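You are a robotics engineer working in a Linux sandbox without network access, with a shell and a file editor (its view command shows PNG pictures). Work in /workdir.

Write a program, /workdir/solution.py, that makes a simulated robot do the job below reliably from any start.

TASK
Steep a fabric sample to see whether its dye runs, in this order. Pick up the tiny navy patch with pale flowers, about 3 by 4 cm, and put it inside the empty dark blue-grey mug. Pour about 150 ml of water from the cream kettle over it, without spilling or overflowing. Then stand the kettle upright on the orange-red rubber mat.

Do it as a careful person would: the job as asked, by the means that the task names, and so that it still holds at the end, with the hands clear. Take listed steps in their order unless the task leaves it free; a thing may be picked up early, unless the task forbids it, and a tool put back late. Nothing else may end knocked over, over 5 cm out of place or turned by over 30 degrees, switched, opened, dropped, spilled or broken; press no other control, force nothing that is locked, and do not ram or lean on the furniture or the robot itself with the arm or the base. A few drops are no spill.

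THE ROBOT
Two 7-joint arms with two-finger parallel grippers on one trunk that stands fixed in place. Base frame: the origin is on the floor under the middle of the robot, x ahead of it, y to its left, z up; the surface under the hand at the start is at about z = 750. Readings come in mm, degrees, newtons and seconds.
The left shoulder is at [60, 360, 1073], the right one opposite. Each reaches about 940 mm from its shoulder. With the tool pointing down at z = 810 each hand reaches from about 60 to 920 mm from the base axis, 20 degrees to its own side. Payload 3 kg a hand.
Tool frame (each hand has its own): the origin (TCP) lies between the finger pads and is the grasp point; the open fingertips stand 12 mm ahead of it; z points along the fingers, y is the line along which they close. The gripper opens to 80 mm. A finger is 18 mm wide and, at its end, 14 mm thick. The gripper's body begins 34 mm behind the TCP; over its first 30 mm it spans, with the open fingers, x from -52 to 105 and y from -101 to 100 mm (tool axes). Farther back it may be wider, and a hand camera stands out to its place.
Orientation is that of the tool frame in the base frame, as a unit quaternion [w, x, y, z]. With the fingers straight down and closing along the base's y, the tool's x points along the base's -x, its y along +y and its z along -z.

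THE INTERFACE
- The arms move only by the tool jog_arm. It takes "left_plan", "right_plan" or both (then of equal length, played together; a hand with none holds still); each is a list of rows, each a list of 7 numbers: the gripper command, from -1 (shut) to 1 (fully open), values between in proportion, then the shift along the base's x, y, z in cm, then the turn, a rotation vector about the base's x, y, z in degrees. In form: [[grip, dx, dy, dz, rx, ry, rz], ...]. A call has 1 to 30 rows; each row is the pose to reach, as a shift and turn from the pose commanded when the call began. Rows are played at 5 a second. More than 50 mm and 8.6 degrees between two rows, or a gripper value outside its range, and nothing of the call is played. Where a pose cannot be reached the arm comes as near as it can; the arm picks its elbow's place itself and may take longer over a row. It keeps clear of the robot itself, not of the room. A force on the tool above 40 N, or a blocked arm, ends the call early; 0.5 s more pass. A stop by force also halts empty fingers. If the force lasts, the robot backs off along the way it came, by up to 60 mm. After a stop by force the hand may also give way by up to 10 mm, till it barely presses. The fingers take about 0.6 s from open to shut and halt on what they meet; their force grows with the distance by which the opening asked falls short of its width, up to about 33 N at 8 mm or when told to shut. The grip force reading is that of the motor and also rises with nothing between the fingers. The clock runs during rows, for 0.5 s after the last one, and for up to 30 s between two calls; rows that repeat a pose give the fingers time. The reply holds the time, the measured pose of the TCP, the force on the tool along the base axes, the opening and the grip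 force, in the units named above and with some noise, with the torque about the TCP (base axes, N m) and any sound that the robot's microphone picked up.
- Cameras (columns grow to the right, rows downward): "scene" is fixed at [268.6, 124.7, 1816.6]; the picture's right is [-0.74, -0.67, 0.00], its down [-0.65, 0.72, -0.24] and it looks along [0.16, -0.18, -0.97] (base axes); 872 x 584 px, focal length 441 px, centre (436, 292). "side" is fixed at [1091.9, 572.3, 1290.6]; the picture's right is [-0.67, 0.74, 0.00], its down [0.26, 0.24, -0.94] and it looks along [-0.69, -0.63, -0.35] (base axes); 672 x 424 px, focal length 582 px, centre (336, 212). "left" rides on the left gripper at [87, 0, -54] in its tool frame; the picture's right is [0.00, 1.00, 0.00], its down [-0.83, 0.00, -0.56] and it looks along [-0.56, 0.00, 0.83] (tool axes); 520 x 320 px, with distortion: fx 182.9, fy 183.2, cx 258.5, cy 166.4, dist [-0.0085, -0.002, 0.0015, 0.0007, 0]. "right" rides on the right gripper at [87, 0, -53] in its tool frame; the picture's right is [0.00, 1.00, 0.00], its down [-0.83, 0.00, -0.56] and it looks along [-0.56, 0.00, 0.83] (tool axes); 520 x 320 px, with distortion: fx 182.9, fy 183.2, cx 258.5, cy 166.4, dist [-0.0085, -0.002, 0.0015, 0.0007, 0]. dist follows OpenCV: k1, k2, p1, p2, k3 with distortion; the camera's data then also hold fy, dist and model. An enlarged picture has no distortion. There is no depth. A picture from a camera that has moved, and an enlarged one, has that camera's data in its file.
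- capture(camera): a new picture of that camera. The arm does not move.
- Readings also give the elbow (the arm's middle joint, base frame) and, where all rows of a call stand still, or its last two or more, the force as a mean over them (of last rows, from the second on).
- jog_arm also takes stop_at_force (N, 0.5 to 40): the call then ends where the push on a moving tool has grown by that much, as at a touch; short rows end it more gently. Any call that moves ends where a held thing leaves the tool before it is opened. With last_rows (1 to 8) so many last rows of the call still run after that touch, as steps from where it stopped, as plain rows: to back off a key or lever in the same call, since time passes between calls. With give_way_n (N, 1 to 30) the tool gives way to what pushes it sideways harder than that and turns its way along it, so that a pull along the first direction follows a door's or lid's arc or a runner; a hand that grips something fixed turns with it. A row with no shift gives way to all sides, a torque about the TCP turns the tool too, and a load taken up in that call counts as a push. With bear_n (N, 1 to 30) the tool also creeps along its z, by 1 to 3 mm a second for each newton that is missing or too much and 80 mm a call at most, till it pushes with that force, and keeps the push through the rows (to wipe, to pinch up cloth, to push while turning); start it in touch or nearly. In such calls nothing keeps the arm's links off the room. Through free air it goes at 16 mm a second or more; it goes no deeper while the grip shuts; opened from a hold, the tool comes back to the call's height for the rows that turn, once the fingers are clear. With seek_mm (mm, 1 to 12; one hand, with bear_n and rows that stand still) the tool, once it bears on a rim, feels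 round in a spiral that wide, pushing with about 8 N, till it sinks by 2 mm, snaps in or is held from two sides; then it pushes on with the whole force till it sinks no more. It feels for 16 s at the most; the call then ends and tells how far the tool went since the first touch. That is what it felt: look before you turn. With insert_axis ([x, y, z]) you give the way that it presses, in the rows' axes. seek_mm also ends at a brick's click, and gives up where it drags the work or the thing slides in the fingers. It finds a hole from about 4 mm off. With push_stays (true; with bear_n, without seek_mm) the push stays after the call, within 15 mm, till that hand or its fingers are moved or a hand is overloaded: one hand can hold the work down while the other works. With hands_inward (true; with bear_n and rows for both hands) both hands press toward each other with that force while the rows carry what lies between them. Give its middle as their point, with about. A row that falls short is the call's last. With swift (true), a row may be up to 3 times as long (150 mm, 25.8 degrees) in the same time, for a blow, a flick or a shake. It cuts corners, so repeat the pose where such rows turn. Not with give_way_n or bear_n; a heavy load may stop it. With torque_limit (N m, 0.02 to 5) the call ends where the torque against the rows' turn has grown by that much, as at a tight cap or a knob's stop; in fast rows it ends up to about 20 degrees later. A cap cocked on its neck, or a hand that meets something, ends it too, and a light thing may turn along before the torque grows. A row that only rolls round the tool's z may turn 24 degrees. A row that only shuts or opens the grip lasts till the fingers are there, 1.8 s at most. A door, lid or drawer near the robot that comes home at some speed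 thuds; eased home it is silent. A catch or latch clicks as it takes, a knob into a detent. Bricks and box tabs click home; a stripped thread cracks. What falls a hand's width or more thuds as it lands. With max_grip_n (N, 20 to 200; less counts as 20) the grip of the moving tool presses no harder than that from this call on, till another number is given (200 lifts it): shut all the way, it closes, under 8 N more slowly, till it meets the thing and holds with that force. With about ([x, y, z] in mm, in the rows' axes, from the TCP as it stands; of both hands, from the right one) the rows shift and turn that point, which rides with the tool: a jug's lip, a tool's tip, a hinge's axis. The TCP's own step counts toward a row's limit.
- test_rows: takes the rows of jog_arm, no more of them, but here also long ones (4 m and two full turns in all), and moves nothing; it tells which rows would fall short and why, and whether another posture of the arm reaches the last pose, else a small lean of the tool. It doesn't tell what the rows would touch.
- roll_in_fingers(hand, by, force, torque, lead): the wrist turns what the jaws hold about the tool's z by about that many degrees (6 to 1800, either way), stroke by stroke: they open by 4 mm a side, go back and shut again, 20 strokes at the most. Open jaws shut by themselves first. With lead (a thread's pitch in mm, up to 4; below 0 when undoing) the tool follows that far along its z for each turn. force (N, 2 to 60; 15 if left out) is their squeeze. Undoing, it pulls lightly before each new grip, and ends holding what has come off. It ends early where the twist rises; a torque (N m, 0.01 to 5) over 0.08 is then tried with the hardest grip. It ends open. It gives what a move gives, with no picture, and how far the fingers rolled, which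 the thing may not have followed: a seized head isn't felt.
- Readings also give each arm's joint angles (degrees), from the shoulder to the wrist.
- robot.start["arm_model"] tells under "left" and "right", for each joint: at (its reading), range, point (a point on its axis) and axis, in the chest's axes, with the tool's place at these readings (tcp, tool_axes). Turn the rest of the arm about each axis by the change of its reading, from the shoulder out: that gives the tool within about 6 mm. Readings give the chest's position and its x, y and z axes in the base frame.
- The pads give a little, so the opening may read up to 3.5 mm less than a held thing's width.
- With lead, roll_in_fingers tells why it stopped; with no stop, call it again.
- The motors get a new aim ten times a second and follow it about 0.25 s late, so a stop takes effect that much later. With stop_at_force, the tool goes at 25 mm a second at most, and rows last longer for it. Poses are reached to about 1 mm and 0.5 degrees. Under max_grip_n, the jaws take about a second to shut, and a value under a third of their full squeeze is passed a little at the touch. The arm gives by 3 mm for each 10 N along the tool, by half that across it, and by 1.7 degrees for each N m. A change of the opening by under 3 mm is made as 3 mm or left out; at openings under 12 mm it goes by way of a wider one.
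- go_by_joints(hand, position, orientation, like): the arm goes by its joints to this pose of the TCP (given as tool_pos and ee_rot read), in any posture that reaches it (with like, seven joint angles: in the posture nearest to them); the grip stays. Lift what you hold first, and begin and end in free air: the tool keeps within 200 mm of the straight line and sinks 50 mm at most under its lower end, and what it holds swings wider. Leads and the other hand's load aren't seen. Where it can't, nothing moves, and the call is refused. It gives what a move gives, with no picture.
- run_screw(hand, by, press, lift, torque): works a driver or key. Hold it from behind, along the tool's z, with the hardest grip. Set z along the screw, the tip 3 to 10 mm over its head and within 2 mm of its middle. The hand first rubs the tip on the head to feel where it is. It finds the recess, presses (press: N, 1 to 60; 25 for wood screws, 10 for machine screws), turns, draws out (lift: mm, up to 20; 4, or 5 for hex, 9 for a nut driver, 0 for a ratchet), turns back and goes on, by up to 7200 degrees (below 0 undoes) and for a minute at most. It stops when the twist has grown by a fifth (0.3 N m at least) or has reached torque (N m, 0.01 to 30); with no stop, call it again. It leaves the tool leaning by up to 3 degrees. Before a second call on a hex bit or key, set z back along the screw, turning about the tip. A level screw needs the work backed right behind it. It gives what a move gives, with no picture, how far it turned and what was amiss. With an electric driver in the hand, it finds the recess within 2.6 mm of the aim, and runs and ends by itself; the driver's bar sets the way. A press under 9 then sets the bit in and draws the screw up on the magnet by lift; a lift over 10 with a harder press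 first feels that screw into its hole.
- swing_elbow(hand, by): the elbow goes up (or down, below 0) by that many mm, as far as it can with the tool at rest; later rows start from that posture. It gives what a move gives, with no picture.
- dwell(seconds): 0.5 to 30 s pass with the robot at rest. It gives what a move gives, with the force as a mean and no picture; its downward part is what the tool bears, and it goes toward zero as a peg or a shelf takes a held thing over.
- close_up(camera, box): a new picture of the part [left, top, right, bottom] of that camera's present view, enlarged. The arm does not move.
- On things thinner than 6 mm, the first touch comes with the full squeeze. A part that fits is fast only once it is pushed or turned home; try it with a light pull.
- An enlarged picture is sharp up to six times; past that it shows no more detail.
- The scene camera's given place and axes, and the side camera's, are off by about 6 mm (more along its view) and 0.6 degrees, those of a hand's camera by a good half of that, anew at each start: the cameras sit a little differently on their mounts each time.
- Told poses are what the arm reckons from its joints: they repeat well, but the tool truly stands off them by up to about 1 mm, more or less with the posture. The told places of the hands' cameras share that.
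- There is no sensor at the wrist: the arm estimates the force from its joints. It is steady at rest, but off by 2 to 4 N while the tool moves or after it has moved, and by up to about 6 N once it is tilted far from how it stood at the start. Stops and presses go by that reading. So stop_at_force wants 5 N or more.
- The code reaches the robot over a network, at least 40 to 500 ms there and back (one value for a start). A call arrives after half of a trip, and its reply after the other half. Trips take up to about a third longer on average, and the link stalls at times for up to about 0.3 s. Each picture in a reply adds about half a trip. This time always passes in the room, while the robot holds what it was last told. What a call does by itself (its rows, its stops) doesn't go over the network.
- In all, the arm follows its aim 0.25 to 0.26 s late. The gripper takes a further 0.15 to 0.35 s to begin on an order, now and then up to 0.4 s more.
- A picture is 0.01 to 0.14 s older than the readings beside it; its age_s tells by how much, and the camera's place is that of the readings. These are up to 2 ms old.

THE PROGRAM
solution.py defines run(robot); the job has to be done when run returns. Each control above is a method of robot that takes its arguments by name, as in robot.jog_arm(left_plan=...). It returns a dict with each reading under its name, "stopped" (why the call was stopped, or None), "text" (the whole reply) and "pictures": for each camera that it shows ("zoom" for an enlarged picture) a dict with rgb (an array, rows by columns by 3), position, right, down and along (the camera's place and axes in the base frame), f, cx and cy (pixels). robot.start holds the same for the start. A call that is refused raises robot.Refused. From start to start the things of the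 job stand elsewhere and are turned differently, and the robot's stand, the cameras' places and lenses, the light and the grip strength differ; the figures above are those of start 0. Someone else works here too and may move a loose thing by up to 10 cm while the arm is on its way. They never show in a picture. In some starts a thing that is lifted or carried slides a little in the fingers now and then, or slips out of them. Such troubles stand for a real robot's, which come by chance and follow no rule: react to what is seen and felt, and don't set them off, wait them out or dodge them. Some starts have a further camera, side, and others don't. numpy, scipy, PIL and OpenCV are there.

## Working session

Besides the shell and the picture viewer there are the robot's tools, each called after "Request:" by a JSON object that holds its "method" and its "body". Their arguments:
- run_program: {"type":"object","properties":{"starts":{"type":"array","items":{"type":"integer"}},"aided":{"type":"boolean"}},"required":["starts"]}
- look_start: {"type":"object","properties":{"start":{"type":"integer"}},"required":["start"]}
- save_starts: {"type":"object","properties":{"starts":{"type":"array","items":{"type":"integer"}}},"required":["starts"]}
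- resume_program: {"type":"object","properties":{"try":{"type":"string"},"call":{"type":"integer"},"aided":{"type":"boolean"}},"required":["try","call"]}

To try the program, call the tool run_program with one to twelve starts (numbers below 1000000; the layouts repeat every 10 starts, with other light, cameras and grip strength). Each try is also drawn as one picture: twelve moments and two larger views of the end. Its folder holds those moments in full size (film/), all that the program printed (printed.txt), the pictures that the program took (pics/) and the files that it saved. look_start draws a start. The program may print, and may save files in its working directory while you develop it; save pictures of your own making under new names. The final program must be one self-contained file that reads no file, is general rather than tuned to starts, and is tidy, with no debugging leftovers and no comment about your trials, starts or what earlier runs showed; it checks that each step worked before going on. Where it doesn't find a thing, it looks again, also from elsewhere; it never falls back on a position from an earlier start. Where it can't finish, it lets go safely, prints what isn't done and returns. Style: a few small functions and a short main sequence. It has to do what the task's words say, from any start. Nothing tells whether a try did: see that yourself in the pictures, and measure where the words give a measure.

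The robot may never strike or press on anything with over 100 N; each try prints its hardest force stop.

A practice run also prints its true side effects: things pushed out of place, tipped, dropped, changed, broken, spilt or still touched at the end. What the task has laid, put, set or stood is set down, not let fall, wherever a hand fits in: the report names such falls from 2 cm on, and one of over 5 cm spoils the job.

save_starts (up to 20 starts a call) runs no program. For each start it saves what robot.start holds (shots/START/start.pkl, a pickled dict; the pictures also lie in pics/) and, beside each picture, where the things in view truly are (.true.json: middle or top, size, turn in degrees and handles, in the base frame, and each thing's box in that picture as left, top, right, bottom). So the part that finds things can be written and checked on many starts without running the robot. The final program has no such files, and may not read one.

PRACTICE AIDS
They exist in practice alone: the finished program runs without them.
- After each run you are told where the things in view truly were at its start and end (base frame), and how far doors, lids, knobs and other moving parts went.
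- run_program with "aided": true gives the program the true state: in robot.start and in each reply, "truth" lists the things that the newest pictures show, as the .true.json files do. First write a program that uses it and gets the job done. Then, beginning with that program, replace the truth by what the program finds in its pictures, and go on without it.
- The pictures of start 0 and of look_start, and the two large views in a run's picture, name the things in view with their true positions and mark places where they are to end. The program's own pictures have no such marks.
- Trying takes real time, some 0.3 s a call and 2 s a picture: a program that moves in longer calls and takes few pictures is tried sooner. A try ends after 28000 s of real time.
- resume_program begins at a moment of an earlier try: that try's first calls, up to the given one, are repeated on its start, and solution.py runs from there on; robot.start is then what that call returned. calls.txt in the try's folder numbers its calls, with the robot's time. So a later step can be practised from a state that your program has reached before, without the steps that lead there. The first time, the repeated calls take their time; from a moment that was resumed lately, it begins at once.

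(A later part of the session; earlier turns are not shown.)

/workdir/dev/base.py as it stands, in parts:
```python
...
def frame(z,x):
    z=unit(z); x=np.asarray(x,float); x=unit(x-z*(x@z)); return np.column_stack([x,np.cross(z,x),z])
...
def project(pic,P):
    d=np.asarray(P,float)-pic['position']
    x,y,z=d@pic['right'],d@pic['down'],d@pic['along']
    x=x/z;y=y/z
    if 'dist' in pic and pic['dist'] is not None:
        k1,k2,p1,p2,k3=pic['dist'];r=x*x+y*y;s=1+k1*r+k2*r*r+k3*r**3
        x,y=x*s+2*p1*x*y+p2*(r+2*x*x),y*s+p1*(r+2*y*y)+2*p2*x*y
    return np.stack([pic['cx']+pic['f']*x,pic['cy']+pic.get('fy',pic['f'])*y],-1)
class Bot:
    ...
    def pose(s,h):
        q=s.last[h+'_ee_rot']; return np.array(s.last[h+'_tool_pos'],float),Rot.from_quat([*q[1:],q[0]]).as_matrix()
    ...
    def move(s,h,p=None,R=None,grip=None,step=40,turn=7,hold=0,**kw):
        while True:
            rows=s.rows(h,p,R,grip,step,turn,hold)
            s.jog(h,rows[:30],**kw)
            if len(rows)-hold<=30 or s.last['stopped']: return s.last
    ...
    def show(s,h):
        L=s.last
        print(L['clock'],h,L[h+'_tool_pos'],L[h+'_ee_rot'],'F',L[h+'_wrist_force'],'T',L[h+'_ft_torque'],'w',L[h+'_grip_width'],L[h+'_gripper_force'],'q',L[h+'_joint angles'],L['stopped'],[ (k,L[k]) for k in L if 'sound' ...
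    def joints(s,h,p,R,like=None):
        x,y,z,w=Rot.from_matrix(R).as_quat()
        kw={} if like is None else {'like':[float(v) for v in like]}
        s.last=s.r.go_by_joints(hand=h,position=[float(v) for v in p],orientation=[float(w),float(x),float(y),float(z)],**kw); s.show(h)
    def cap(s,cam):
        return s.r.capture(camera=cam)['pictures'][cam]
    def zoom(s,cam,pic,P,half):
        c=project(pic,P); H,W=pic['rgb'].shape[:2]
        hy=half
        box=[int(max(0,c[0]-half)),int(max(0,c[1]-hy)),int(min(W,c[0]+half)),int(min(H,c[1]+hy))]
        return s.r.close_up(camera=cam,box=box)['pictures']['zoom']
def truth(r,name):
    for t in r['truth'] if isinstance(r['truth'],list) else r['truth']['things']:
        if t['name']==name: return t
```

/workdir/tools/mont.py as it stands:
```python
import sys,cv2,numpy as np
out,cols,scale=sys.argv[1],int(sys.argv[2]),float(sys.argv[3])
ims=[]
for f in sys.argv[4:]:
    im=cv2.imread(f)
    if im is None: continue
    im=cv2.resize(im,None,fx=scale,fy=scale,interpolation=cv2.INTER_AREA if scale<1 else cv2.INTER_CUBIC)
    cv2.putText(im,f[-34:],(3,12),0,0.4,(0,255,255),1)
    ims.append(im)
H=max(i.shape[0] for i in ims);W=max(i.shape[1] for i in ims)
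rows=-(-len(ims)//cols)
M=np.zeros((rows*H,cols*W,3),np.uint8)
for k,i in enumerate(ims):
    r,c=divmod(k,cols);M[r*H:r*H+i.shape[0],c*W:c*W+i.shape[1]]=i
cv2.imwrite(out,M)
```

View /workdir/view/a.png

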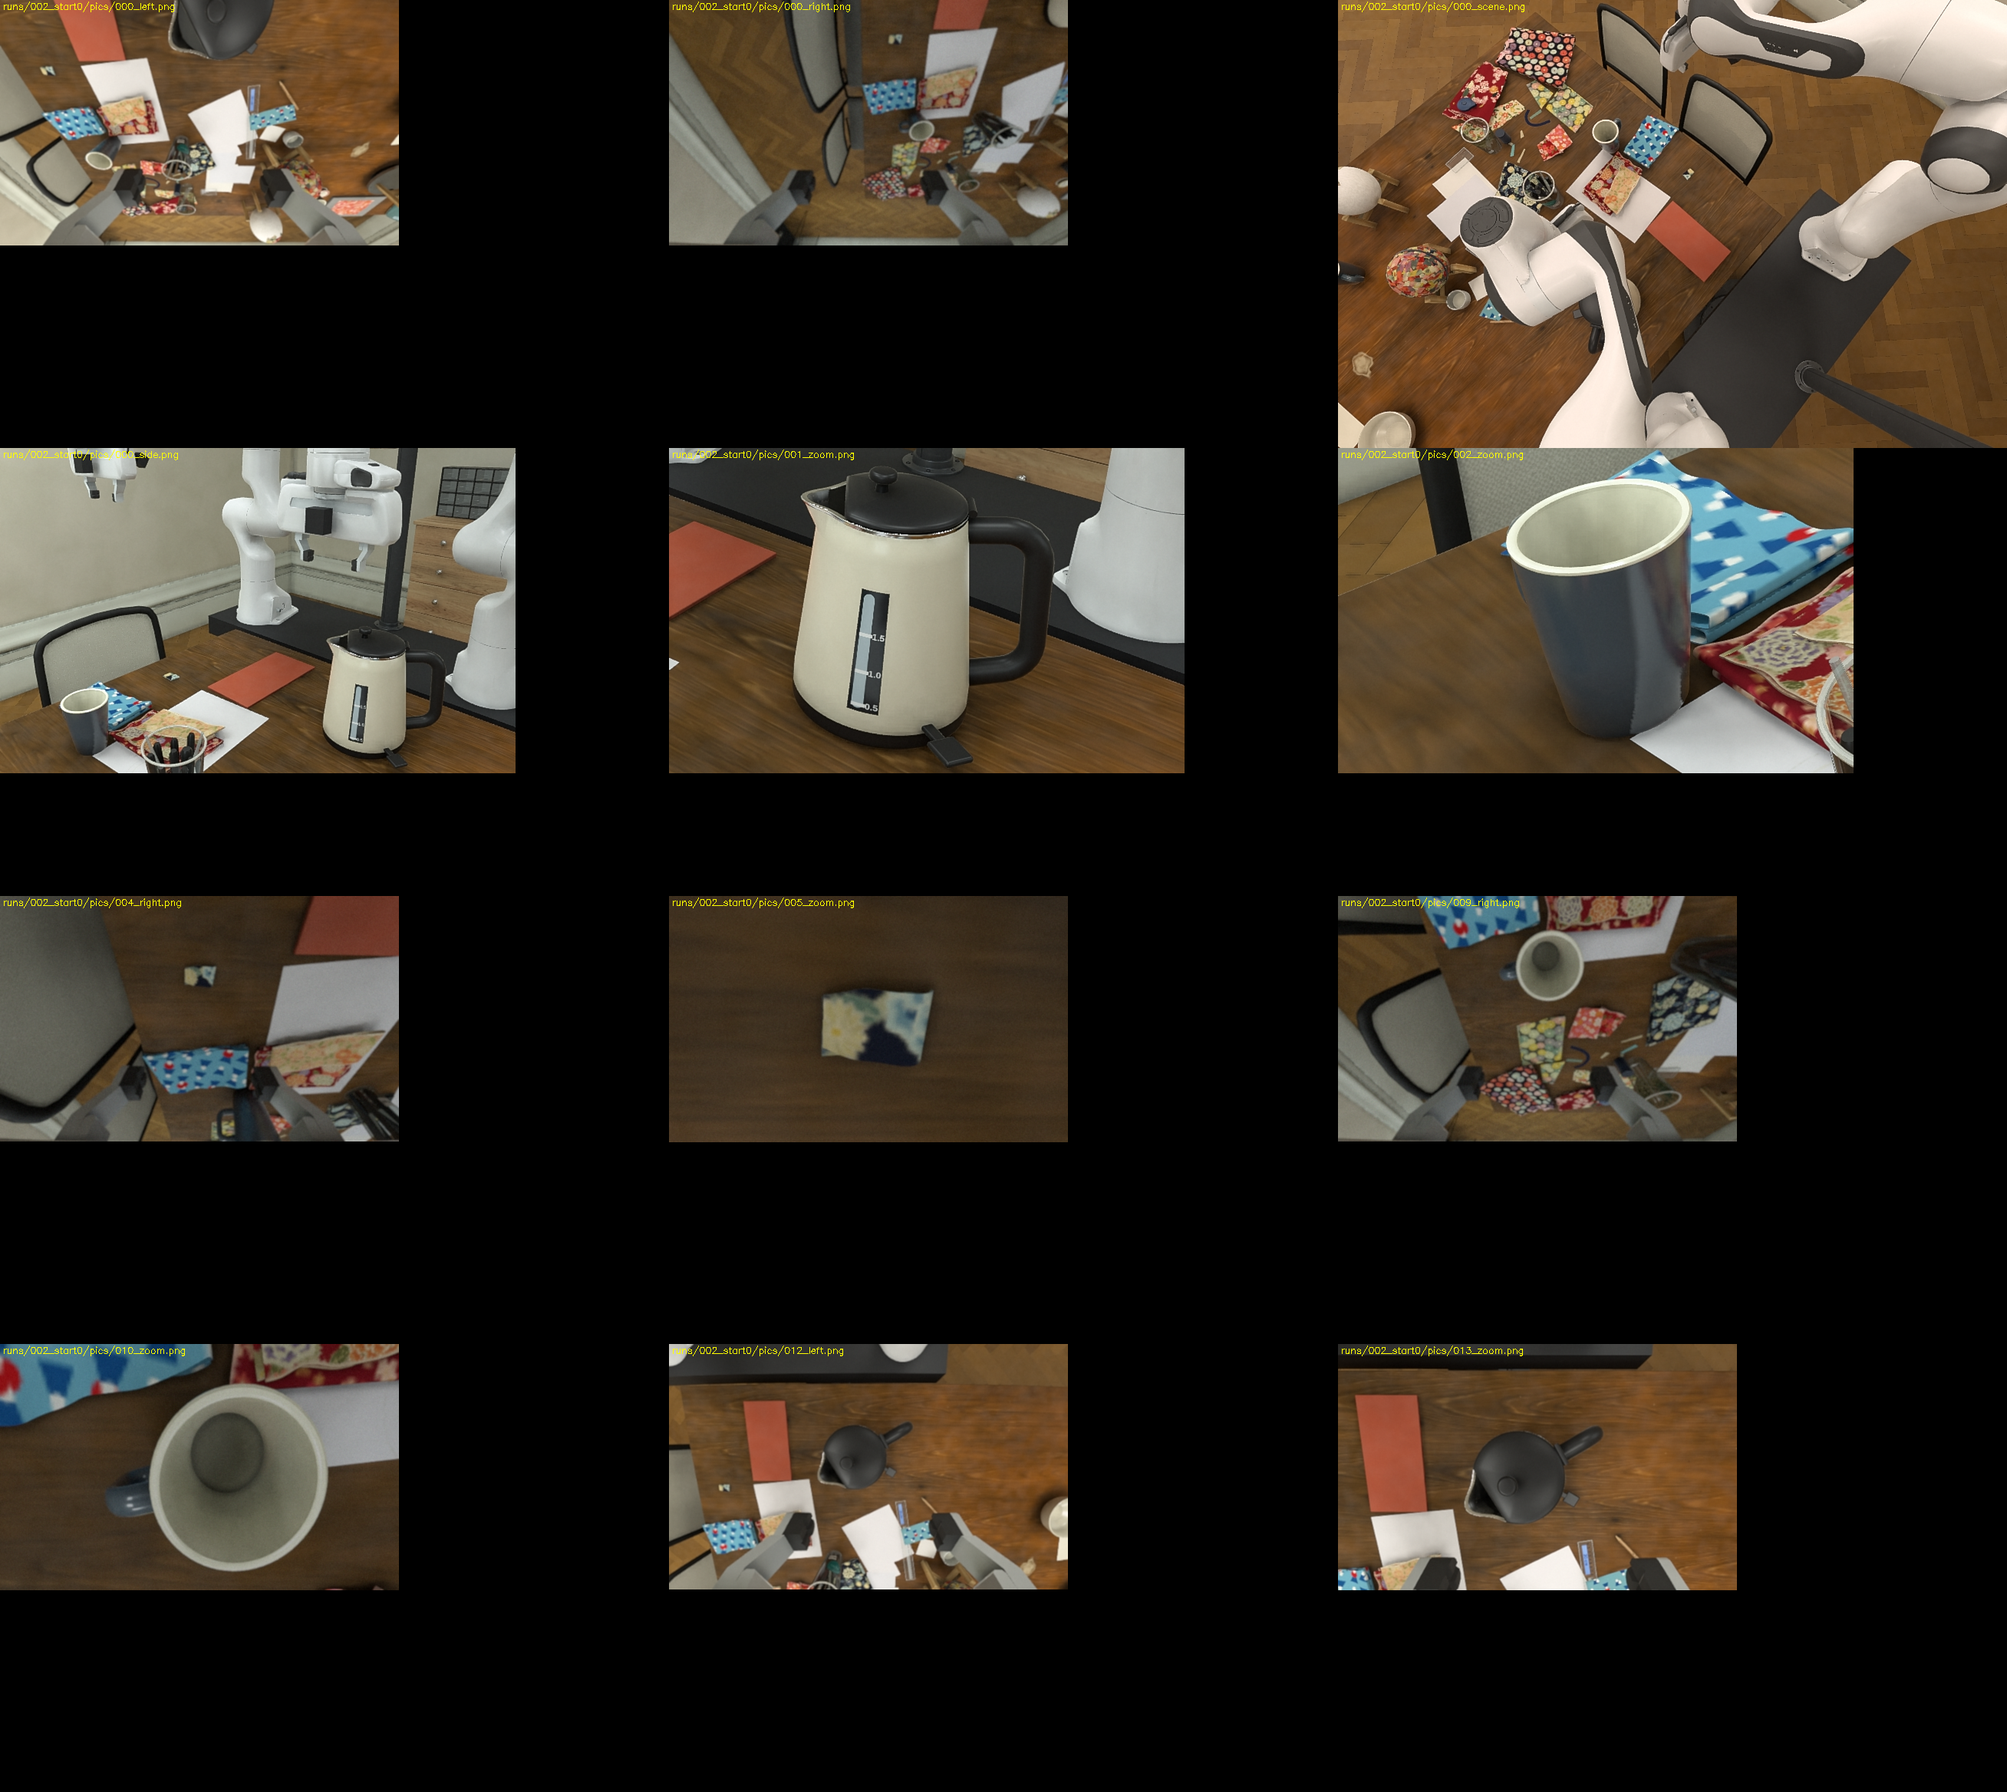

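```bash
cd /workdir; cat > tools/u.py <<'E'
import json,cv2,numpy as np,sys
sys.path.insert(0,'/workdir/dev')
from base import *
def load(f):
    f=f.replace('.png','').replace('.json','')
    p={k:(np.array(v) if k in('position','right','down','along') else v) for k,v in json.load(open(f+'.json')).items()}
    p['rgb']=cv2.imread(f+'.png')[...,::-1].copy(); return p
def plane(pic,o,u,v,ur,vr,s=3,grid=20):
    U,V=np.meshgrid(np.arange(ur[0],ur[1],1/s),np.arange(vr[1],vr[0],-1/s))
    P=np.asarray(o,float)+U[...,None]*np.asarray(u,float)+V[...,None]*np.asarray(v,float)
    m=project(pic,P).astype(np.float32)
    im=cv2.remap(pic['rgb'],m[...,0],m[...,1],cv2.INTER_CUBIC)[...,::-1].copy()
    if grid:
        ov=im.copy()
        for a in range(int(np.ceil(ur[0]/grid))*grid,int(ur[1]),grid):
            x=int((a-ur[0])*s); cv2.line(ov,(x,0),(x,im.shape[0]),(0,255,0),1); cv2.putText(im,str(a),(x+1,10),0,.35,(0,255,255),1);cv2.putText(ov,str(a),(x+1,10),0,.35,(0,255,255),1)
        for a in range(int(np.ceil(vr[0]/grid))*grid,int(vr[1]),grid):
            y=int((vr[1]-a)*s); cv2.line(ov,(0,y),(im.shape[1],y),(0,255,0),1); cv2.putText(im,str(a),(0,y-1),0,.35,(0,255,255),1);cv2.putText(ov,str(a),(0,y-1),0,.35,(0,255,255),1)
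        im=cv2.addWeighted(im,.65,ov,.35,0)
    return im
E
cat > /tmp/a.py <<'E'
import sys; sys.path.insert(0,'tools')
from u import *
h=np.array([np.cos(np.radians(120)),np.sin(np.radians(120)),0]); o=np.array([390,260,750])-28*h
a=plane(load('runs/002_start0/pics/001_zoom'),o,h,[0,0,1],(-110,160),(-20,250))
b=plane(load('runs/002_start0/pics/013_zoom'),o+[0,0,190],h,np.cross([0,0,1],h),(-110,160),(-135,135))
cv2.imwrite('view/a.png',np.hstack([a,b]))
E
python3 /tmp/a.py
```

```text
(no output)
```

View /workdir/view/a.png

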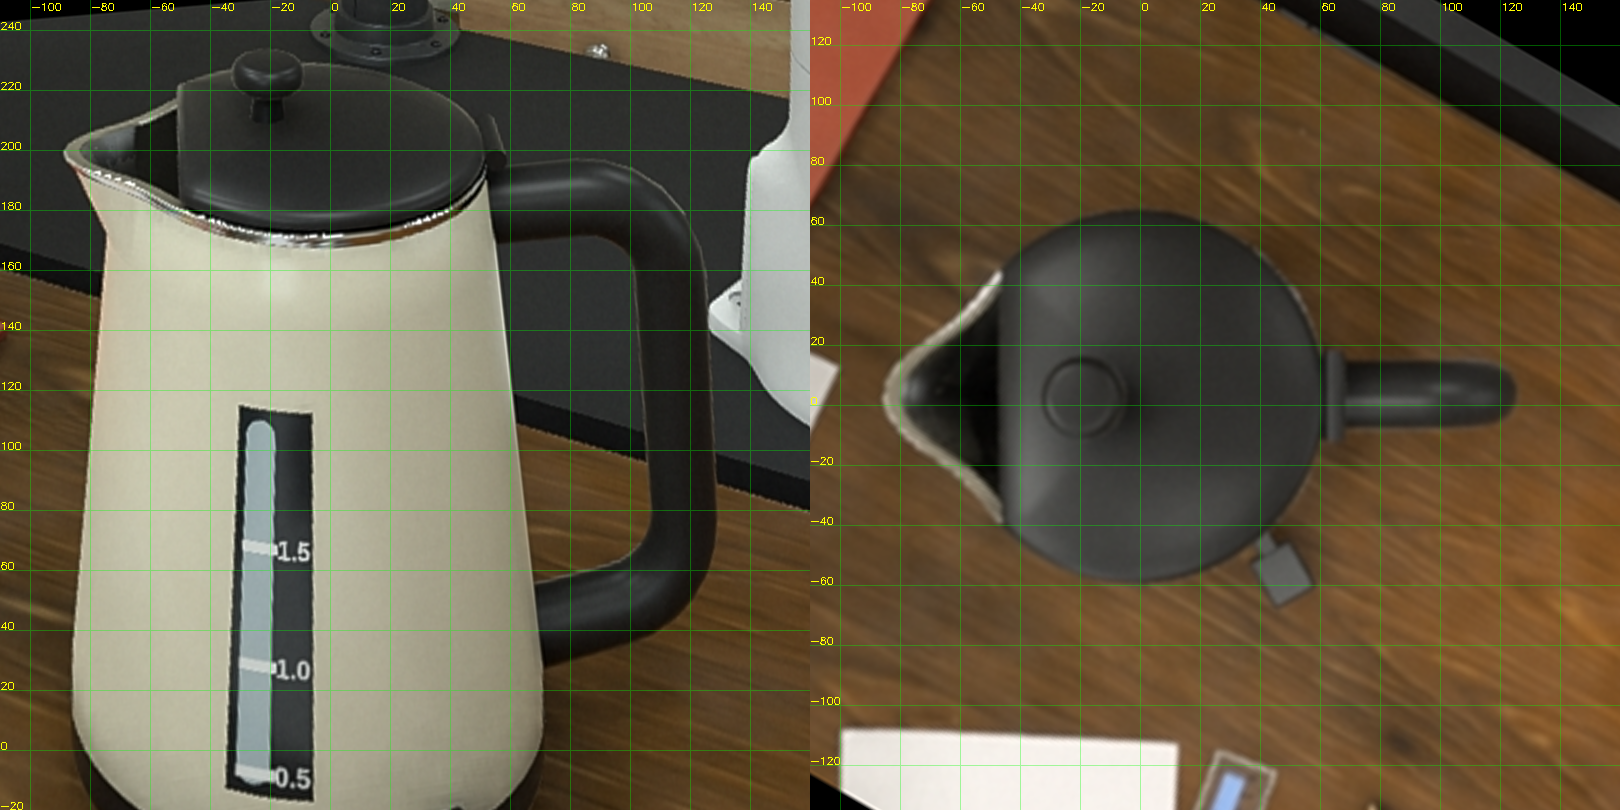

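```bash
cd /workdir; cat >> dev/base.py <<'E'
def kettle_frame(k):
    a=np.radians(k['yaw']); h=np.array([np.cos(a),np.sin(a),0.])
    o=np.array([k['centre'][0],k['centre'][1],k['foot_top_z'][0]])-28*h
    return o,np.column_stack([h,np.cross([0,0,1],h),[0,0,1]])
def tell(b,names=('kettle',),cam='side'):
    r=b.r.capture(camera=cam)
    for n in names: print('   TRUTH',truth(r,n))
    return r
E
cat > dev/e2.py <<'E'
def run(robot):
    b=Bot(robot); S=robot.start
    o,K=kettle_frame(truth(S,'kettle'))
    for (r,z,pitch) in [(86,184,0),(113,172,45),(121,150,45)]:
        a=np.radians(pitch)
        R=K@frame([-np.sin(a),0,-np.cos(a)],[1,0,1]); p=o+K@[r,0,z]
        b.move('left',p-R[:,2]*70,R,grip=1)
        b.move('left',p,R,step=20)
        b.move('left',p,R,grip=-1,hold=6)
        b.last=robot.dwell(seconds=1); b.show('left')
        b.move('left',p+[0,0,25],R,step=5)
        b.last=robot.dwell(seconds=2); b.show('left')
        tell(b)
        b.move('left',p,R,step=5)
        b.move('left',grip=1,hold=4)
        b.move('left',p-R[:,2]*70,R)
        o,K=kettle_frame(truth(tell(b),'kettle'))
E
cat dev/base.py dev/e2.py > solution.py
```

```text
(no output)
```

Request:
{"method": "run_program", "body": {"starts": [0], "aided": true}}

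```text
start 0: the program ran to its end; ended at 58 s after 33 calls; force stops 1, the hardest at 50 N; side effects: none; picture: runs/003_start0/film.png
truly, at the start (base frame, mm): navy floral patch middle [520.0, -230.0, 753.0], its own corners [[530.0, -249.0, 752.0], [510.0, -248.0, 751.0], [507.0, -233.0, 754.0], [527.0, -248.0, 753.0]], 63% lying open; grey mug middle [787.0, -143.0, 801.0], turned -80.0 degrees; kettle middle [390.0, 260.0, 848.0], turned 120.0 degrees; iron rest top [370.0, -60.0, 756.0], turned -90.0 degrees; kettle lid middle [404.0, 236.0, 949.0], turned to -0.0 degrees (shut 0.0, open 82.0); kettle switch middle [461.0, 330.0, 772.0], turned to -0.0 degrees (shut 0.0, open 14.0); glue brush middle [764.0, 142.0, 828.0], turned -148.0 degrees; black pen middle [756.0, 134.0, 821.0], turned -146.0 degrees; thick grey marker middle [772.0, 149.0, 818.0], turned -146.0 degrees; white fabric pen middle [783.0, 164.0, 818.0], turned -146.0 degrees; black pen middle [767.0, 115.0, 814.0], turned -146.0 degrees; pen cup middle [783.0, 136.0, 820.0], turned -160.0 degrees; grey marker middle [788.0, 141.0, 819.0], turned -146.0 degrees; glue brush middle [794.0, 119.0, 828.0], turned -146.0 degrees; white fineliner middle [794.0, 159.0, 813.0], turned -147.0 degrees; grey brush pen middle [789.0, 110.0, 816.0], turned -146.0 degrees
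truly, at the end (base frame, mm): navy floral patch middle [520.0, -230.0, 753.0], its own corners [[530.0, -249.0, 752.0], [510.0, -248.0, 751.0], [507.0, -233.0, 754.0], [527.0, -248.0, 753.0]], 63% lying open; grey mug middle [787.0, -143.0, 801.0], turned -80.0 degrees; kettle middle [389.0, 261.0, 848.0], turned 122.0 degrees; iron rest top [370.0, -60.0, 756.0], turned -90.0 degrees; kettle lid middle [403.0, 236.0, 949.0], turned to -0.0 degrees (shut 0.0, open 82.0); kettle switch middle [458.0, 332.0, 772.0], turned to 0.0 degrees (shut 0.0, open 14.0); wooden pencil middle [595.0, 483.0, 753.0], turned -136.0 degrees; blue mountain swatch middle [676.0, 454.0, 751.0], its own corners [[682.0, 541.0, 750.0], [624.0, 508.0, 757.0], [668.0, 374.0, 753.0], [729.0, 391.0, 753.0]], 100% lying open; clear ruler middle [720.0, 394.0, 751.0], turned 10.0 degrees; cut pattern sheet middle [731.0, 300.0, 750.0], its own corners [[765.0, 428.0, 750.0], [576.0, 330.0, 751.0], [662.0, 166.0, 754.0], [901.0, 290.0, 750.0]], 100% lying open
truly, parts that move: kettle lid turns from 0 (shut) to 82 (open) degrees: -0 at the start, -0 to -0 on the way, -0 at the end; kettle switch turns from 0 (shut) to 14 (open) degrees: -0 at the start, -0 to -0 on the way, 0 at the end
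e commanded pose is now the measured one []
38.9 left [346.6, 338.0, 946.5] [0.175, 0.492, 0.847, -0.102] F [0.0, -1.2, -0.2] T [0.2, -0.03, -0.2] w 79.7 0.1 q [-66.6, -88.7, 66.8, 173.6, 87.3, 103.1, -118.5] None []
40.2 left [322.5, 378.4, 970.5] [0.171, 0.489, 0.85, -0.099] F [0.2, 0.0, -0.7] T [0.2, 0.11, -0.2] w 79.7 0.0 q [-73.1, -86.1, 57.0, 173.7, 75.1, 103.3, -125.6] None []
   TRUTH {'name': 'kettle', 'centre': [391.0, 262.0, 848.0], 'size': [219.0, 156.0, 196.0], 'yaw': 120.0, 'tilt': 0, 'foot_top_z': [750.0, 946.0], 'handles': [[345.0, 343.0, 863.0]]}
41.9 left [322.4, 385.0, 955.9] [0.165, 0.494, 0.848, -0.097] F [-0.5, -0.5, 0.3] T [0.13, 0.03, -0.08] w 79.7 0.0 q [-81.4, -98.8, 64.7, 173.6, 82.6, 116.7, -130.2] None []
42.9 left [326.0, 380.3, 949.3] [0.165, 0.493, 0.849, -0.098] F [-0.4, -0.5, 0.8] T [0.28, -0.05, -0.12] w 79.7 0.1 q [-79.8, -98.6, 66.7, 173.8, 84.9, 115.9, -128.7] None []
44.7 left [330.2, 375.1, 941.9] [0.164, 0.493, 0.848, -0.102] F [-0.6, -0.8, -0.6] T [0.2, -0.03, -0.12] w 0.0 25.4 q [-78.7, -98.6, 69.0, 173.8, 87.3, 115.7, -127.5] None []
46.7 left [330.2, 375.1, 941.9] [0.164, 0.493, 0.848, -0.102] F [-0.6, -0.8, -0.5] T [0.21, -0.03, -0.1] w 0.0 26.2 q [-78.7, -98.6, 69.0, 173.8, 87.3, 115.7, -127.5] None []
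48.6 left [340.3, 359.4, 934.8] [0.164, 0.493, 0.848, -0.102] F [-0.5, 0.9, 1.4] T [0.08, 0.0, -0.17] w 0.0 26.0 q [-74.8, -98.4, 71.7, 173.6, 91.0, 114.1, -123.4] None []
51.5 left [340.3, 359.5, 934.8] [0.164, 0.493, 0.848, -0.102] F [-0.7, 1.0, 1.5] T [0.06, -0.02, -0.19] w 0.0 25.7 q [-74.8, -98.4, 71.7, 173.6, 91.0, 114.1, -123.4] None []
   TRUTH {'name': 'kettle', 'centre': [391.0, 262.0, 848.0], 'size': [219.0, 156.0, 196.0], 'yaw': 120.0, 'tilt': 0, 'foot_top_z': [750.0, 946.0], 'handles': [[345.0, 343.0, 863.0]]}
53.3 left [341.5, 357.8, 930.5] [0.164, 0.493, 0.849, -0.101] F [-2.2, 1.3, 3.4] T [0.24, -0.01, -0.1] w 0.0 25.6 q [-72.2, -92.0, 71.3, 173.7, 89.7, 107.4, -123.1] None []
56.0 left [342.1, 357.1, 929.3] [0.164, 0.493, 0.848, -0.102] F [0.2, -1.1, 0.6] T [0.1, 0.13, -0.14] w 79.9 0.1 q [-72.0, -92.0, 71.7, 173.7, 90.1, 107.2, -123.0] None []
57.2 left [332.7, 372.3, 940.2] [0.164, 0.493, 0.848, -0.102] F [0.5, -1.1, 1.0] T [0.29, -0.02, -0.22] w 79.9 0.1 q [-78.1, -98.7, 69.6, 173.7, 88.2, 115.6, -126.8] None []
   TRUTH {'name': 'kettle', 'centre': [389.0, 261.0, 848.0], 'size': [219.0, 156.0, 196.0], 'yaw': 122.0, 'tilt': 0, 'foot_top_z': [750.0, 946.0], 'handles': [[340.0, 340.0, 863.0]]}
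```

```bash
cd /workdir; cut -c1-420 runs/003_start0/printed.txt | head -18; python3 tools/mont.py view/a.png 3 0.8 runs/003_start0/pics/00[1-9]_side.png
```

```text
2.8 left [361.0, 309.5, 1003.7] [0.0, 0.5, 0.866, -0.002] F [0.3, -1.3, -0.4] T [0.11, 0.06, -0.1] w 80.1 0.1 q [16.7, -41.0, -7.9, 166.1, -6.1, 54.9, -45.7] None []
4.5 left [361.1, 310.8, 934.6] [-0.001, 0.498, 0.867, 0.002] F [1.3, 0.3, 1.9] T [-0.19, 0.17, -0.17] w 80.1 0.0 q [16.3, -30.8, -8.6, 171.3, -7.4, 39.4, -45.2] None []
6.8 left [360.4, 310.2, 933.4] [-0.001, 0.502, 0.865, 0.002] F [1.4, 0.7, 0.7] T [-0.08, 0.25, -0.12] w 23.8 33.5 q [16.4, -30.7, -8.7, 171.5, -7.5, 39.1, -45.5] None []
8.7 left [360.4, 310.2, 933.4] [-0.001, 0.502, 0.865, 0.002] F [1.4, 0.8, 0.6] T [-0.16, 0.25, -0.09] w 23.8 33.6 q [16.4, -30.7, -8.7, 171.5, -7.5, 39.1, -45.5] None []
10.7 left [361.3, 310.2, 959.7] [-0.003, 0.501, 0.866, -0.001] F [0.9, -2.1, -12.4] T [0.2, 0.1, -0.26] w 23.8 33.0 q [16.6, -35.0, -8.6, 169.5, -6.8, 45.7, -45.8] None []
13.6 left [361.3, 310.3, 959.6] [-0.002, 0.501, 0.866, -0.002] F [0.7, -1.3, -11.3] T [0.19, 0.12, -0.26] w 24.0 32.7 q [16.6, -35.0, -8.6, 169.5, -6.8, 45.6, -45.9] None []
   TRUTH {'name': 'kettle', 'centre': [383.0, 273.0, 865.0], 'size': [219.0, 156.0, 196.0], 'yaw': 120.0, 'tilt': 10, 'foot_top_z': [749.0, 980.0], 'handles': [[338.0, 350.0, 896.0]]}
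16.4 left [361.7, 310.6, 937.0] [0.01, 0.499, 0.866, -0.003] F [-2.1, 3.4, 0.7] T [-0.13, -0.02, 0.0] w 24.0 33.3 q [16.6, -31.6, -9.5, 171.7, -6.8, 38.8, -46.2] None []
19.3 left [361.4, 309.9, 936.4] [0.012, 0.498, 0.867, -0.003] F [-0.2, -0.9, -0.3] T [0.13, 0.1, -0.06] w 80.1 0.1 q [16.6, -31.8, -9.5, 171.9, -6.7, 38.4, -46.2] None []
20.7 left [360.5, 310.9, 1001.8] [-0.005, 0.499, 0.866, 0.003] F [-0.4, -1.8, 0.3] T [0.31, -0.02, -0.21] w 80.1 0.0 q [16.4, -40.5, -7.4, 166.0, -6.6, 54.9, -45.3] None []
   TRUTH {'name': 'kettle', 'centre': [389.0, 263.0, 848.0], 'size': [219.0, 156.0, 196.0], 'yaw': 120.0, 'tilt': 0, 'foot_top_z': [750.0, 946.0], 'handles': [[342.0, 344.0, 863.0]]}
23.8 left [321.9, 379.7, 971.0] [0.166, 0.494, 0.848, -0.094] F [-0.2, -0.9, -0.2] T [0.34, 0.07, -0.16] w 80.1 0.0 q [-70.8, -83.3, 55.8, 173.8, 73.4, 99.5, -125.0] None []
25.3 left [336.4, 358.6, 946.8] [0.167, 0.491, 0.849, -0.1] F [-1.3, -1.8, 0.2] T [0.27, -0.06, -0.13] w 80.1 0.1 q [-74.6, -98.6, 68.2, 173.8, 87.9, 114.5, -123.1] None []
27.0 left [340.3, 351.9, 940.6] [0.165, 0.492, 0.849, -0.101] F [-3.1, 1.4, 2.4] T [0.25, -0.12, -0.15] w 0.0 25.9 q [-72.9, -98.2, 70.2, 173.7, 90.0, 113.4, -121.4] None []
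29.0 left [340.4, 351.9, 940.6] [0.165, 0.492, 0.849, -0.101] F [-3.2, 1.3, 2.8] T [0.22, -0.13, -0.16] w 0.0 25.8 q [-72.9, -98.2, 70.2, 173.7, 90.0, 113.4, -121.4] None []
30.7 left [346.5, 337.0, 946.8] [0.167, 0.491, 0.849, -0.096] F [-2.1, 2.4, 2.1] T [0.18, 0.0, -0.14] w 0.0 25.7 q [-67.3, -92.7, 68.0, 173.3, 88.1, 106.2, -117.5] None []
33.6 left [346.5, 337.0, 946.8] [0.167, 0.491, 0.849, -0.096] F [-2.0, 2.3, 2.3] T [0.18, -0.01, -0.16] w 0.0 24.9 q [-67.3, -92.7, 68.0, 173.4, 88.1, 106.2, -117.5] None []
   TRUTH {'name': 'kettle', 'centre': [392.0, 261.0, 848.0], 'size': [219.0, 156.0, 196.0], 'yaw': 119.0, 'tilt': 0, 'foot_top_z': [750.0, 946.0], 'handles': [[346.0, 343.0, 863.0]]}
```

View /workdir/view/a.png

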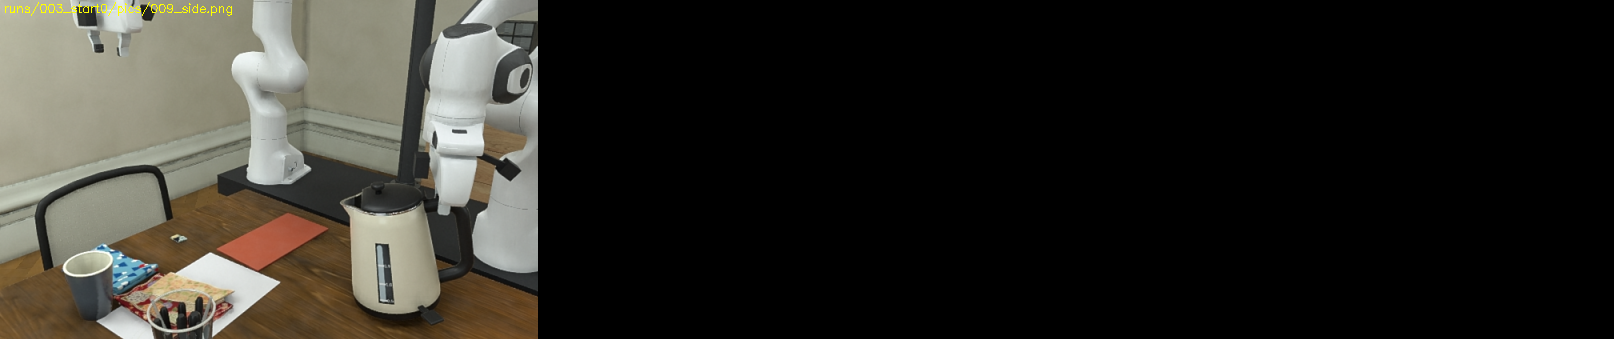

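```bash
cd /workdir; cat > dev/e3.py <<'E'
def run(robot):
    b=Bot(robot); S=robot.start
    o,K=kettle_frame(truth(S,'kettle'))
    h='right'
    b.move('left',[450,450,1200])
    first=True
    for (r,z,pitch) in [(122,113,90),(104,130,90),(104,160,60)]:
        a=np.radians(pitch)
        R=K@frame([-np.sin(a),0,-np.cos(a)],[np.cos(a),0,-np.sin(a)]if False else [-np.cos(a),0,np.sin(a)]); p=o+K@[r,0,z]
        if first:
            b.joints(h,p-R[:,2]*90+[0,0,120],R); first=False
        b.move(h,p-R[:,2]*80,R,grip=1)
        b.move(h,p,R,step=20,stop_at_force=8)
        b.move(h,None,None,grip=-1,hold=6)
        b.last=robot.dwell(seconds=1); b.show(h)
        p=b.pose(h)[0]
        b.move(h,p+[0,0,15],R,step=5)
        b.last=robot.dwell(seconds=1); b.show(h)
        tell(b)
        b.move(h,p+[0,0,35],R,step=5)
        b.last=robot.dwell(seconds=2); b.show(h)
        r_=tell(b)
        b.zoom('side',r_['pictures']['side'],p,130)
        b.cap(h)
        b.move(h,p,R,step=5)
        b.move(h,grip=1,hold=4)
        b.move(h,p-R[:,2]*80,R)
        o,K=kettle_frame(truth(tell(b),'kettle'))
E
cat dev/base.py dev/e3.py > solution.py
```

```text
(no output)
```

Request:
{"method": "run_program", "body": {"starts": [7], "aided": true}}

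```text
start 7: the program ran to its end; ended at 75 s after 50 calls; force stops 0; side effects: none; picture: runs/004_start7/film.png
truly, at the start (base frame, mm): navy floral patch middle [520.0, -180.0, 753.0], its own corners [[530.0, -199.0, 752.0], [510.0, -198.0, 751.0], [507.0, -184.0, 754.0], [527.0, -198.0, 753.0]], 63% lying open; grey mug middle [787.0, -93.0, 801.0], turned -80.0 degrees; kettle middle [426.0, 308.0, 848.0], turned -114.0 degrees; iron rest top [370.0, -10.0, 756.0], turned -90.0 degrees; kettle lid middle [438.0, 333.0, 949.0], turned to -0.0 degrees (shut 0.0, open 82.0); kettle switch middle [328.0, 326.0, 772.0], turned to -0.0 degrees (shut 0.0, open 14.0); glue brush middle [764.0, 191.0, 828.0], turned -148.0 degrees; black pen middle [756.0, 184.0, 821.0], turned -146.0 degrees; thick grey marker middle [772.0, 199.0, 818.0], turned -146.0 degrees; black pen middle [767.0, 165.0, 814.0], turned -146.0 degrees; white fabric pen middle [783.0, 213.0, 818.0], turned -146.0 degrees; pen cup middle [783.0, 186.0, 820.0], turned -160.0 degrees; grey marker middle [789.0, 191.0, 819.0], turned -146.0 degrees; glue brush middle [794.0, 169.0, 828.0], turned -146.0 degrees; blue mountain fabric middle [697.0, -177.0, 755.0], its own corners [[766.0, -251.0, 751.0], [661.0, -280.0, 751.0], [630.0, -104.0, 760.0], [768.0, -244.0, 760.0]], 28% lying open; white fineliner middle [794.0, 209.0, 813.0], turned -147.0 degrees
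truly, at the end (base frame, mm): navy floral patch middle [520.0, -180.0, 753.0], its own corners [[530.0, -199.0, 752.0], [510.0, -198.0, 751.0], [507.0, -184.0, 754.0], [527.0, -198.0, 753.0]], 63% lying open; grey mug middle [787.0, -93.0, 801.0], turned -80.0 degrees; kettle middle [425.0, 305.0, 848.0], turned -115.0 degrees; iron rest top [370.0, -10.0, 756.0], turned -90.0 degrees; kettle lid middle [438.0, 330.0, 949.0], turned to -0.0 degrees (shut 0.0, open 82.0); kettle switch middle [328.0, 324.0, 772.0], turned to 0.0 degrees (shut 0.0, open 14.0); silicone iron rest middle [370.0, -10.0, 753.0], turned -90.0 degrees; sheet of paper middle [644.0, 30.0, 750.0], its own corners [[779.0, 140.0, 750.0], [490.0, 111.0, 750.0], [509.0, -80.0, 750.0], [797.0, -51.0, 750.0]], 100% lying open; orange floral fabric middle [644.0, 15.0, 765.0], its own corners [[707.0, -51.0, 761.0], [629.0, -63.0, 763.0], [605.0, 23.0, 764.0], [706.0, -50.0, 763.0]], 58% lying open; red floral fabric middle [682.0, 10.0, 761.0], its own corners [[743.0, -61.0, 763.0], [648.0, -80.0, 759.0], [617.0, 85.0, 766.0], [743.0, -56.0, 765.0]], 56% lying open; crimson fabric middle [684.0, 14.0, 755.0], its own corners [[612.0, 101.0, 751.0], [637.0, -76.0, 751.0], [640.0, -83.0, 758.0], [616.0, 94.0, 759.0]], 30% lying open; black pen middle [756.0, 184.0, 821.0], turned -146.0 degrees; glue brush middle [764.0, 191.0, 828.0], turned -148.0 degrees; black pen middle [767.0, 165.0, 814.0], turned -146.0 degrees; thick grey marker middle [772.0, 199.0, 818.0], turned -146.0 degrees; pen cup middle [783.0, 186.0, 820.0], turned -160.0 degrees
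truly, parts that move: kettle lid turns from 0 (shut) to 82 (open) degrees: -0 at the start, -0 to -0 on the way, -0 at the end; kettle switch turns from 0 (shut) to 14 (open) degrees: -0 at the start, -0 to -0 on the way, 0 at the end
946.0], 'handles': [[386.0, 220.0, 863.0]]}
57.5 right [362.0, 166.9, 899.3] [-0.356, 0.634, 0.412, 0.549] F [1.0, 1.8, -2.0] T [-0.12, -0.25, 0.0] w 79.9 0.1 q [-15.9, 59.9, 66.9, 132.9, 163.6, 46.9, -47.1] None []
58.4 right [362.2, 166.9, 899.3] [-0.357, 0.634, 0.412, 0.549] F [0.9, 1.9, -1.7] T [-0.13, -0.23, 0.02] w 79.9 0.0 q [-15.9, 59.9, 66.9, 132.9, 163.4, 46.9, -47.0] None []
61.3 right [362.2, 167.0, 899.3] [-0.357, 0.634, 0.412, 0.549] F [0.9, 1.9, -1.7] T [-0.12, -0.23, 0.01] w 0.0 34.1 q [-15.9, 59.9, 66.9, 132.9, 163.4, 46.9, -47.0] None []
63.0 right [362.2, 167.0, 899.3] [-0.357, 0.634, 0.412, 0.549] F [0.9, 1.9, -1.7] T [-0.13, -0.24, 0.01] w 0.0 33.9 q [-15.9, 59.9, 66.9, 132.9, 163.4, 46.9, -47.0] None []
63.9 right [362.2, 167.0, 899.3] [-0.357, 0.634, 0.412, 0.549] F [0.9, 1.9, -1.7] T [-0.12, -0.24, 0.01] w 0.0 34.1 q [-15.9, 59.9, 66.9, 132.9, 163.4, 46.9, -47.0] None []
65.6 right [362.2, 167.0, 899.3] [-0.357, 0.634, 0.412, 0.549] F [0.9, 1.9, -1.7] T [-0.14, -0.25, 0.0] w 0.0 34.6 q [-15.9, 59.9, 66.9, 132.9, 163.4, 46.9, -47.0] None []
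   TRUTH {'name': 'kettle', 'centre': [425.0, 305.0, 848.0], 'size': [219.0, 156.0, 196.0], 'yaw': -115.0, 'tilt': 0, 'foot_top_z': [750.0, 946.0], 'handles': [[386.0, 220.0, 863.0]]}
66.8 right [362.2, 166.9, 899.3] [-0.357, 0.634, 0.412, 0.549] F [0.9, 1.9, -1.7] T [-0.14, -0.24, 0.01] w 0.0 33.9 q [-15.9, 59.9, 66.9, 132.9, 163.4, 46.9, -47.0] None []
69.4 right [362.2, 167.0, 899.3] [-0.357, 0.634, 0.412, 0.549] F [0.9, 1.8, -1.7] T [-0.12, -0.24, 0.02] w 0.0 33.4 q [-15.9, 59.9, 66.9, 132.9, 163.4, 46.9, -47.0] None []
   TRUTH {'name': 'kettle', 'centre': [425.0, 305.0, 848.0], 'size': [219.0, 156.0, 196.0], 'yaw': -115.0, 'tilt': 0, 'foot_top_z': [750.0, 946.0], 'handles': [[386.0, 220.0, 863.0]]}
71.2 right [363.4, 166.5, 900.3] [-0.357, 0.634, 0.412, 0.549] F [1.4, 1.9, -1.1] T [-0.01, -0.23, -0.22] w 0.0 33.9 q [-16.8, 61.4, 67.5, 132.7, 163.4, 46.2, -48.6] None []
73.7 right [363.4, 166.5, 900.2] [-0.357, 0.634, 0.412, 0.549] F [1.4, 2.0, -1.0] T [-0.01, -0.23, -0.22] w 79.5 0.0 q [-16.8, 61.4, 67.5, 132.7, 163.4, 46.2, -48.5] None []
74.6 right [363.4, 166.5, 900.2] [-0.357, 0.634, 0.412, 0.549] F [1.3, 2.0, -1.1] T [-0.01, -0.23, -0.22] w 79.5 0.0 q [-16.8, 61.4, 67.5, 132.7, 163.4, 46.2, -48.5] None []
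   TRUTH {'name': 'kettle', 'centre': [425.0, 305.0, 848.0], 'size': [219.0, 156.0, 196.0], 'yaw': -115.0, 'tilt': 0, 'foot_top_z': [750.0, 946.0], 'handles': [[386.0, 220.0, 863.0]]}
```

```bash
cd /workdir; cut -c1-330 runs/004_start7/printed.txt | head -32; python3 tools/mont.py view/a.png 2 1 runs/004_start7/pics/*_zoom.png
```

```text
1.9 left [449.9, 450.2, 1200.6] [0.001, 0.001, 1.0, -0.002] F [-0.1, 0.0, 0.3] T [0.07, -0.07, -0.1] w 79.9 0.1 q [-2.7, -29.2, -8.2, 128.3, -3.9, 80.6, -9.4] None []
6.6 right [351.4, 139.8, 983.5] [-0.386, 0.593, 0.386, 0.593] F [2.2, 1.8, -1.8] T [0.13, -0.25, -0.1] w 79.9 0.0 q [-27.6, 52.7, 78.2, 142.2, 161.7, 50.6, -41.5] None []
8.1 right [355.1, 149.2, 862.6] [-0.387, 0.591, 0.386, 0.594] F [1.7, 0.8, 1.5] T [-0.36, -0.16, -0.01] w 79.9 0.0 q [-14.0, 63.3, 58.7, 135.5, 148.6, 59.6, -41.4] None []
11.9 right [387.1, 221.8, 862.9] [-0.384, 0.594, 0.384, 0.594] F [1.4, 0.7, -0.4] T [-0.09, -0.15, -0.08] w 79.9 0.2 q [-3.9, 67.1, 58.6, 120.6, 152.6, 54.2, -41.0] None []
14.8 right [387.4, 221.6, 863.1] [-0.384, 0.594, 0.384, 0.594] F [1.7, 1.4, -0.3] T [-0.01, -0.28, -0.36] w 22.6 43.8 q [-3.9, 67.1, 58.6, 120.6, 152.6, 54.2, -41.0] None []
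16.5 right [387.4, 221.6, 863.1] [-0.383, 0.594, 0.383, 0.594] F [1.6, 1.5, -0.3] T [-0.22, -0.31, -0.51] w 22.6 44.1 q [-3.9, 67.1, 58.6, 120.6, 152.6, 54.1, -41.0] None []
17.8 right [387.7, 222.2, 875.9] [-0.382, 0.599, 0.389, 0.587] F [0.9, 3.7, -11.3] T [-0.14, -0.19, -0.23] w 22.6 44.0 q [-4.6, 65.2, 60.0, 121.0, 154.6, 51.9, -40.9] None []
19.5 right [387.8, 222.2, 876.1] [-0.383, 0.598, 0.389, 0.587] F [0.8, 3.7, -11.3] T [-0.13, -0.18, -0.22] w 22.6 44.2 q [-4.6, 65.2, 60.0, 121.0, 154.5, 51.9, -40.9] None []
   TRUTH {'name': 'kettle', 'centre': [426.0, 308.0, 855.0], 'size': [219.0, 156.0, 196.0], 'yaw': -114.0, 'tilt': 4, 'foot_top_z': [750.0, 960.0], 'handles': [[388.0, 224.0, 876.0]]}
21.5 right [387.7, 221.6, 900.4] [-0.384, 0.594, 0.384, 0.594] F [2.1, 3.9, -11.2] T [-0.31, -0.09, -0.21] w 22.9 43.9 q [-6.1, 63.1, 62.2, 122.7, 156.3, 52.3, -41.1] None []
24.1 right [387.6, 221.4, 900.2] [-0.383, 0.594, 0.383, 0.594] F [1.8, 3.0, -10.3] T [-0.28, -0.11, -0.23] w 22.9 43.5 q [-6.1, 63.1, 62.2, 122.7, 156.2, 52.4, -41.1] None []
   TRUTH {'name': 'kettle', 'centre': [424.0, 304.0, 867.0], 'size': [219.0, 156.0, 196.0], 'yaw': -114.0, 'tilt': 11, 'foot_top_z': [749.0, 984.0], 'handles': [[388.0, 223.0, 900.0]]}
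27.3 right [386.3, 220.9, 864.4] [-0.39, 0.587, 0.383, 0.598] F [-2.3, -6.1, -0.4] T [0.12, -0.4, -0.12] w 22.9 43.5 q [-4.2, 67.4, 58.6, 120.8, 151.0, 54.7, -40.4] None []
30.4 right [386.6, 221.1, 864.6] [-0.391, 0.585, 0.382, 0.6] F [1.2, 0.7, -0.5] T [-0.02, -0.32, -0.05] w 79.9 0.1 q [-4.2, 67.5, 58.6, 120.7, 150.6, 54.9, -40.3] None []
31.5 right [354.9, 149.4, 861.5] [-0.383, 0.596, 0.389, 0.589] F [1.4, 2.7, -0.6] T [-0.13, -0.45, -0.18] w 79.9 0.0 q [-13.7, 62.6, 58.8, 135.5, 149.8, 58.9, -41.3] None []
   TRUTH {'name': 'kettle', 'centre': [425.0, 307.0, 848.0], 'size': [219.0, 156.0, 196.0], 'yaw': -114.0, 'tilt': 0, 'foot_top_z': [750.0, 946.0], 'handles': [[386.0, 221.0, 863.0]]}
32.7 right [361.9, 163.9, 880.3] [-0.386, 0.594, 0.382, 0.593] F [0.0, 1.6, -1.4] T [-0.15, -0.17, -0.24] w 79.9 0.0 q [-13.6, 62.6, 61.2, 133.7, 151.7, 57.4, -41.5] None []
36.6 right [394.4, 237.7, 879.3] [-0.384, 0.594, 0.385, 0.593] F [0.0, 0.8, -0.7] T [-0.06, -0.23, -0.21] w 79.9 0.0 q [-2.3, 65.8, 59.7, 117.9, 154.8, 51.7, -40.5] None []
39.3 right [394.6, 238.2, 879.2] [-0.383, 0.592, 0.386, 0.594] F [2.5, 2.0, -0.7] T [-0.14, -0.2, -0.14] w 0.0 34.1 q [-2.2, 65.8, 59.6, 117.8, 154.6, 51.9, -40.6] None []
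41.0 right [394.6, 238.2, 879.2] [-0.383, 0.592, 0.386, 0.594] F [2.4, 1.9, -0.7] T [-0.15, -0.18, -0.15] w 0.0 34.3 q [-2.2, 65.8, 59.6, 117.8, 154.6, 51.9, -40.6] None []
42.3 right [393.5, 237.7, 893.7] [-0.384, 0.593, 0.385, 0.594] F [1.2, 0.6, -1.9] T [0.09, -0.25, -0.3] w 0.0 34.1 q [-3.1, 64.2, 60.9, 118.8, 156.0, 51.3, -40.7] None []
44.0 right [393.5, 237.7, 893.7] [-0.384, 0.593, 0.385, 0.594] F [0.5, 0.8, -1.9] T [0.1, -0.25, -0.31] w 0.0 33.8 q [-3.1, 64.2, 60.9, 118.8, 155.9, 51.3, -40.7] None []
   TRUTH {'name': 'kettle', 'centre': [423.0, 303.0, 848.0], 'size': [219.0, 156.0, 196.0], 'yaw': -115.0, 'tilt': 0, 'foot_top_z': [750.0, 946.0], 'handles': [[384.0, 218.0, 863.0]]}
46.3 right [394.7, 237.9, 914.8] [-0.387, 0.595, 0.385, 0.589] F [0.6, 2.4, -14.1] T [-0.67, 0.02, -0.28] w 0.0 34.1 q [-4.7, 62.7, 63.4, 119.3, 157.7, 49.0, -40.8] None []
49.0 right [394.6, 238.2, 914.3] [-0.387, 0.593, 0.386, 0.591] F [0.3, 2.2, -13.3] T [-1.14, 0.08, -0.34] w 0.0 34.6 q [-4.6, 62.8, 63.2, 119.3, 157.5, 49.2, -40.8] None []
   TRUTH {'name': 'kettle', 'centre': [423.0, 303.0, 863.0], 'size': [219.0, 156.0, 196.0], 'yaw': -114.0, 'tilt': 1, 'foot_top_z': [762.0, 963.0], 'handles': [[385.0, 218.0, 880.0]]}
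52.2 right [395.1, 239.2, 883.7] [-0.383, 0.594, 0.383, 0.594] F [0.8, 1.7, 1.9] T [-0.2, -0.03, -0.16] w 0.0 33.7 q [-2.3, 65.5, 60.0, 117.8, 155.2, 51.6, -40.6] None []
54.9 right [395.3, 238.8, 879.5] [-0.385, 0.594, 0.383, 0.594] F [1.2, 1.8, -0.4] T [-0.04, -0.11, -0.39] w 79.9 0.1 q [-2.2, 66.0, 59.7, 117.7, 154.6, 51.9, -40.3] None []
56.1 right [362.4, 164.7, 879.8] [-0.385, 0.592, 0.386, 0.593] F [2.3, 2.2, -1.4] T [0.02, -0.26, -0.27] w 79.9 0.0 q [-13.3, 62.4, 61.1, 133.5, 151.4, 57.3, -41.6] None []
   TRUTH {'name': 'kettle', 'centre': [425.0, 305.0, 848.0], 'size': [219.0, 156.0, 196.0], 'yaw': -115.0, 'tilt': 0, 'foot_top_z': [750.0, 946.0], 'handles': [[386.0, 220.0, 863.0]]}
57.5 right [362.0, 166.9, 899.3] [-0.356, 0.634, 0.412, 0.549] F [1.0, 1.8, -2.0] T [-0.12, -0.25, 0.0] w 79.9 0.1 q [-15.9, 59.9, 66.9, 132.9, 163.6, 46.9, -47.1] None []
58.4 right [362.2, 166.9, 899.3] [-0.357, 0.634, 0.412, 0.549] F [0.9, 1.9, -1.7] T [-0.13, -0.23, 0.02] w 79.9 0.0 q [-15.9, 59.9, 66.9, 132.9, 163.4, 46.9, -47.0] None []
```

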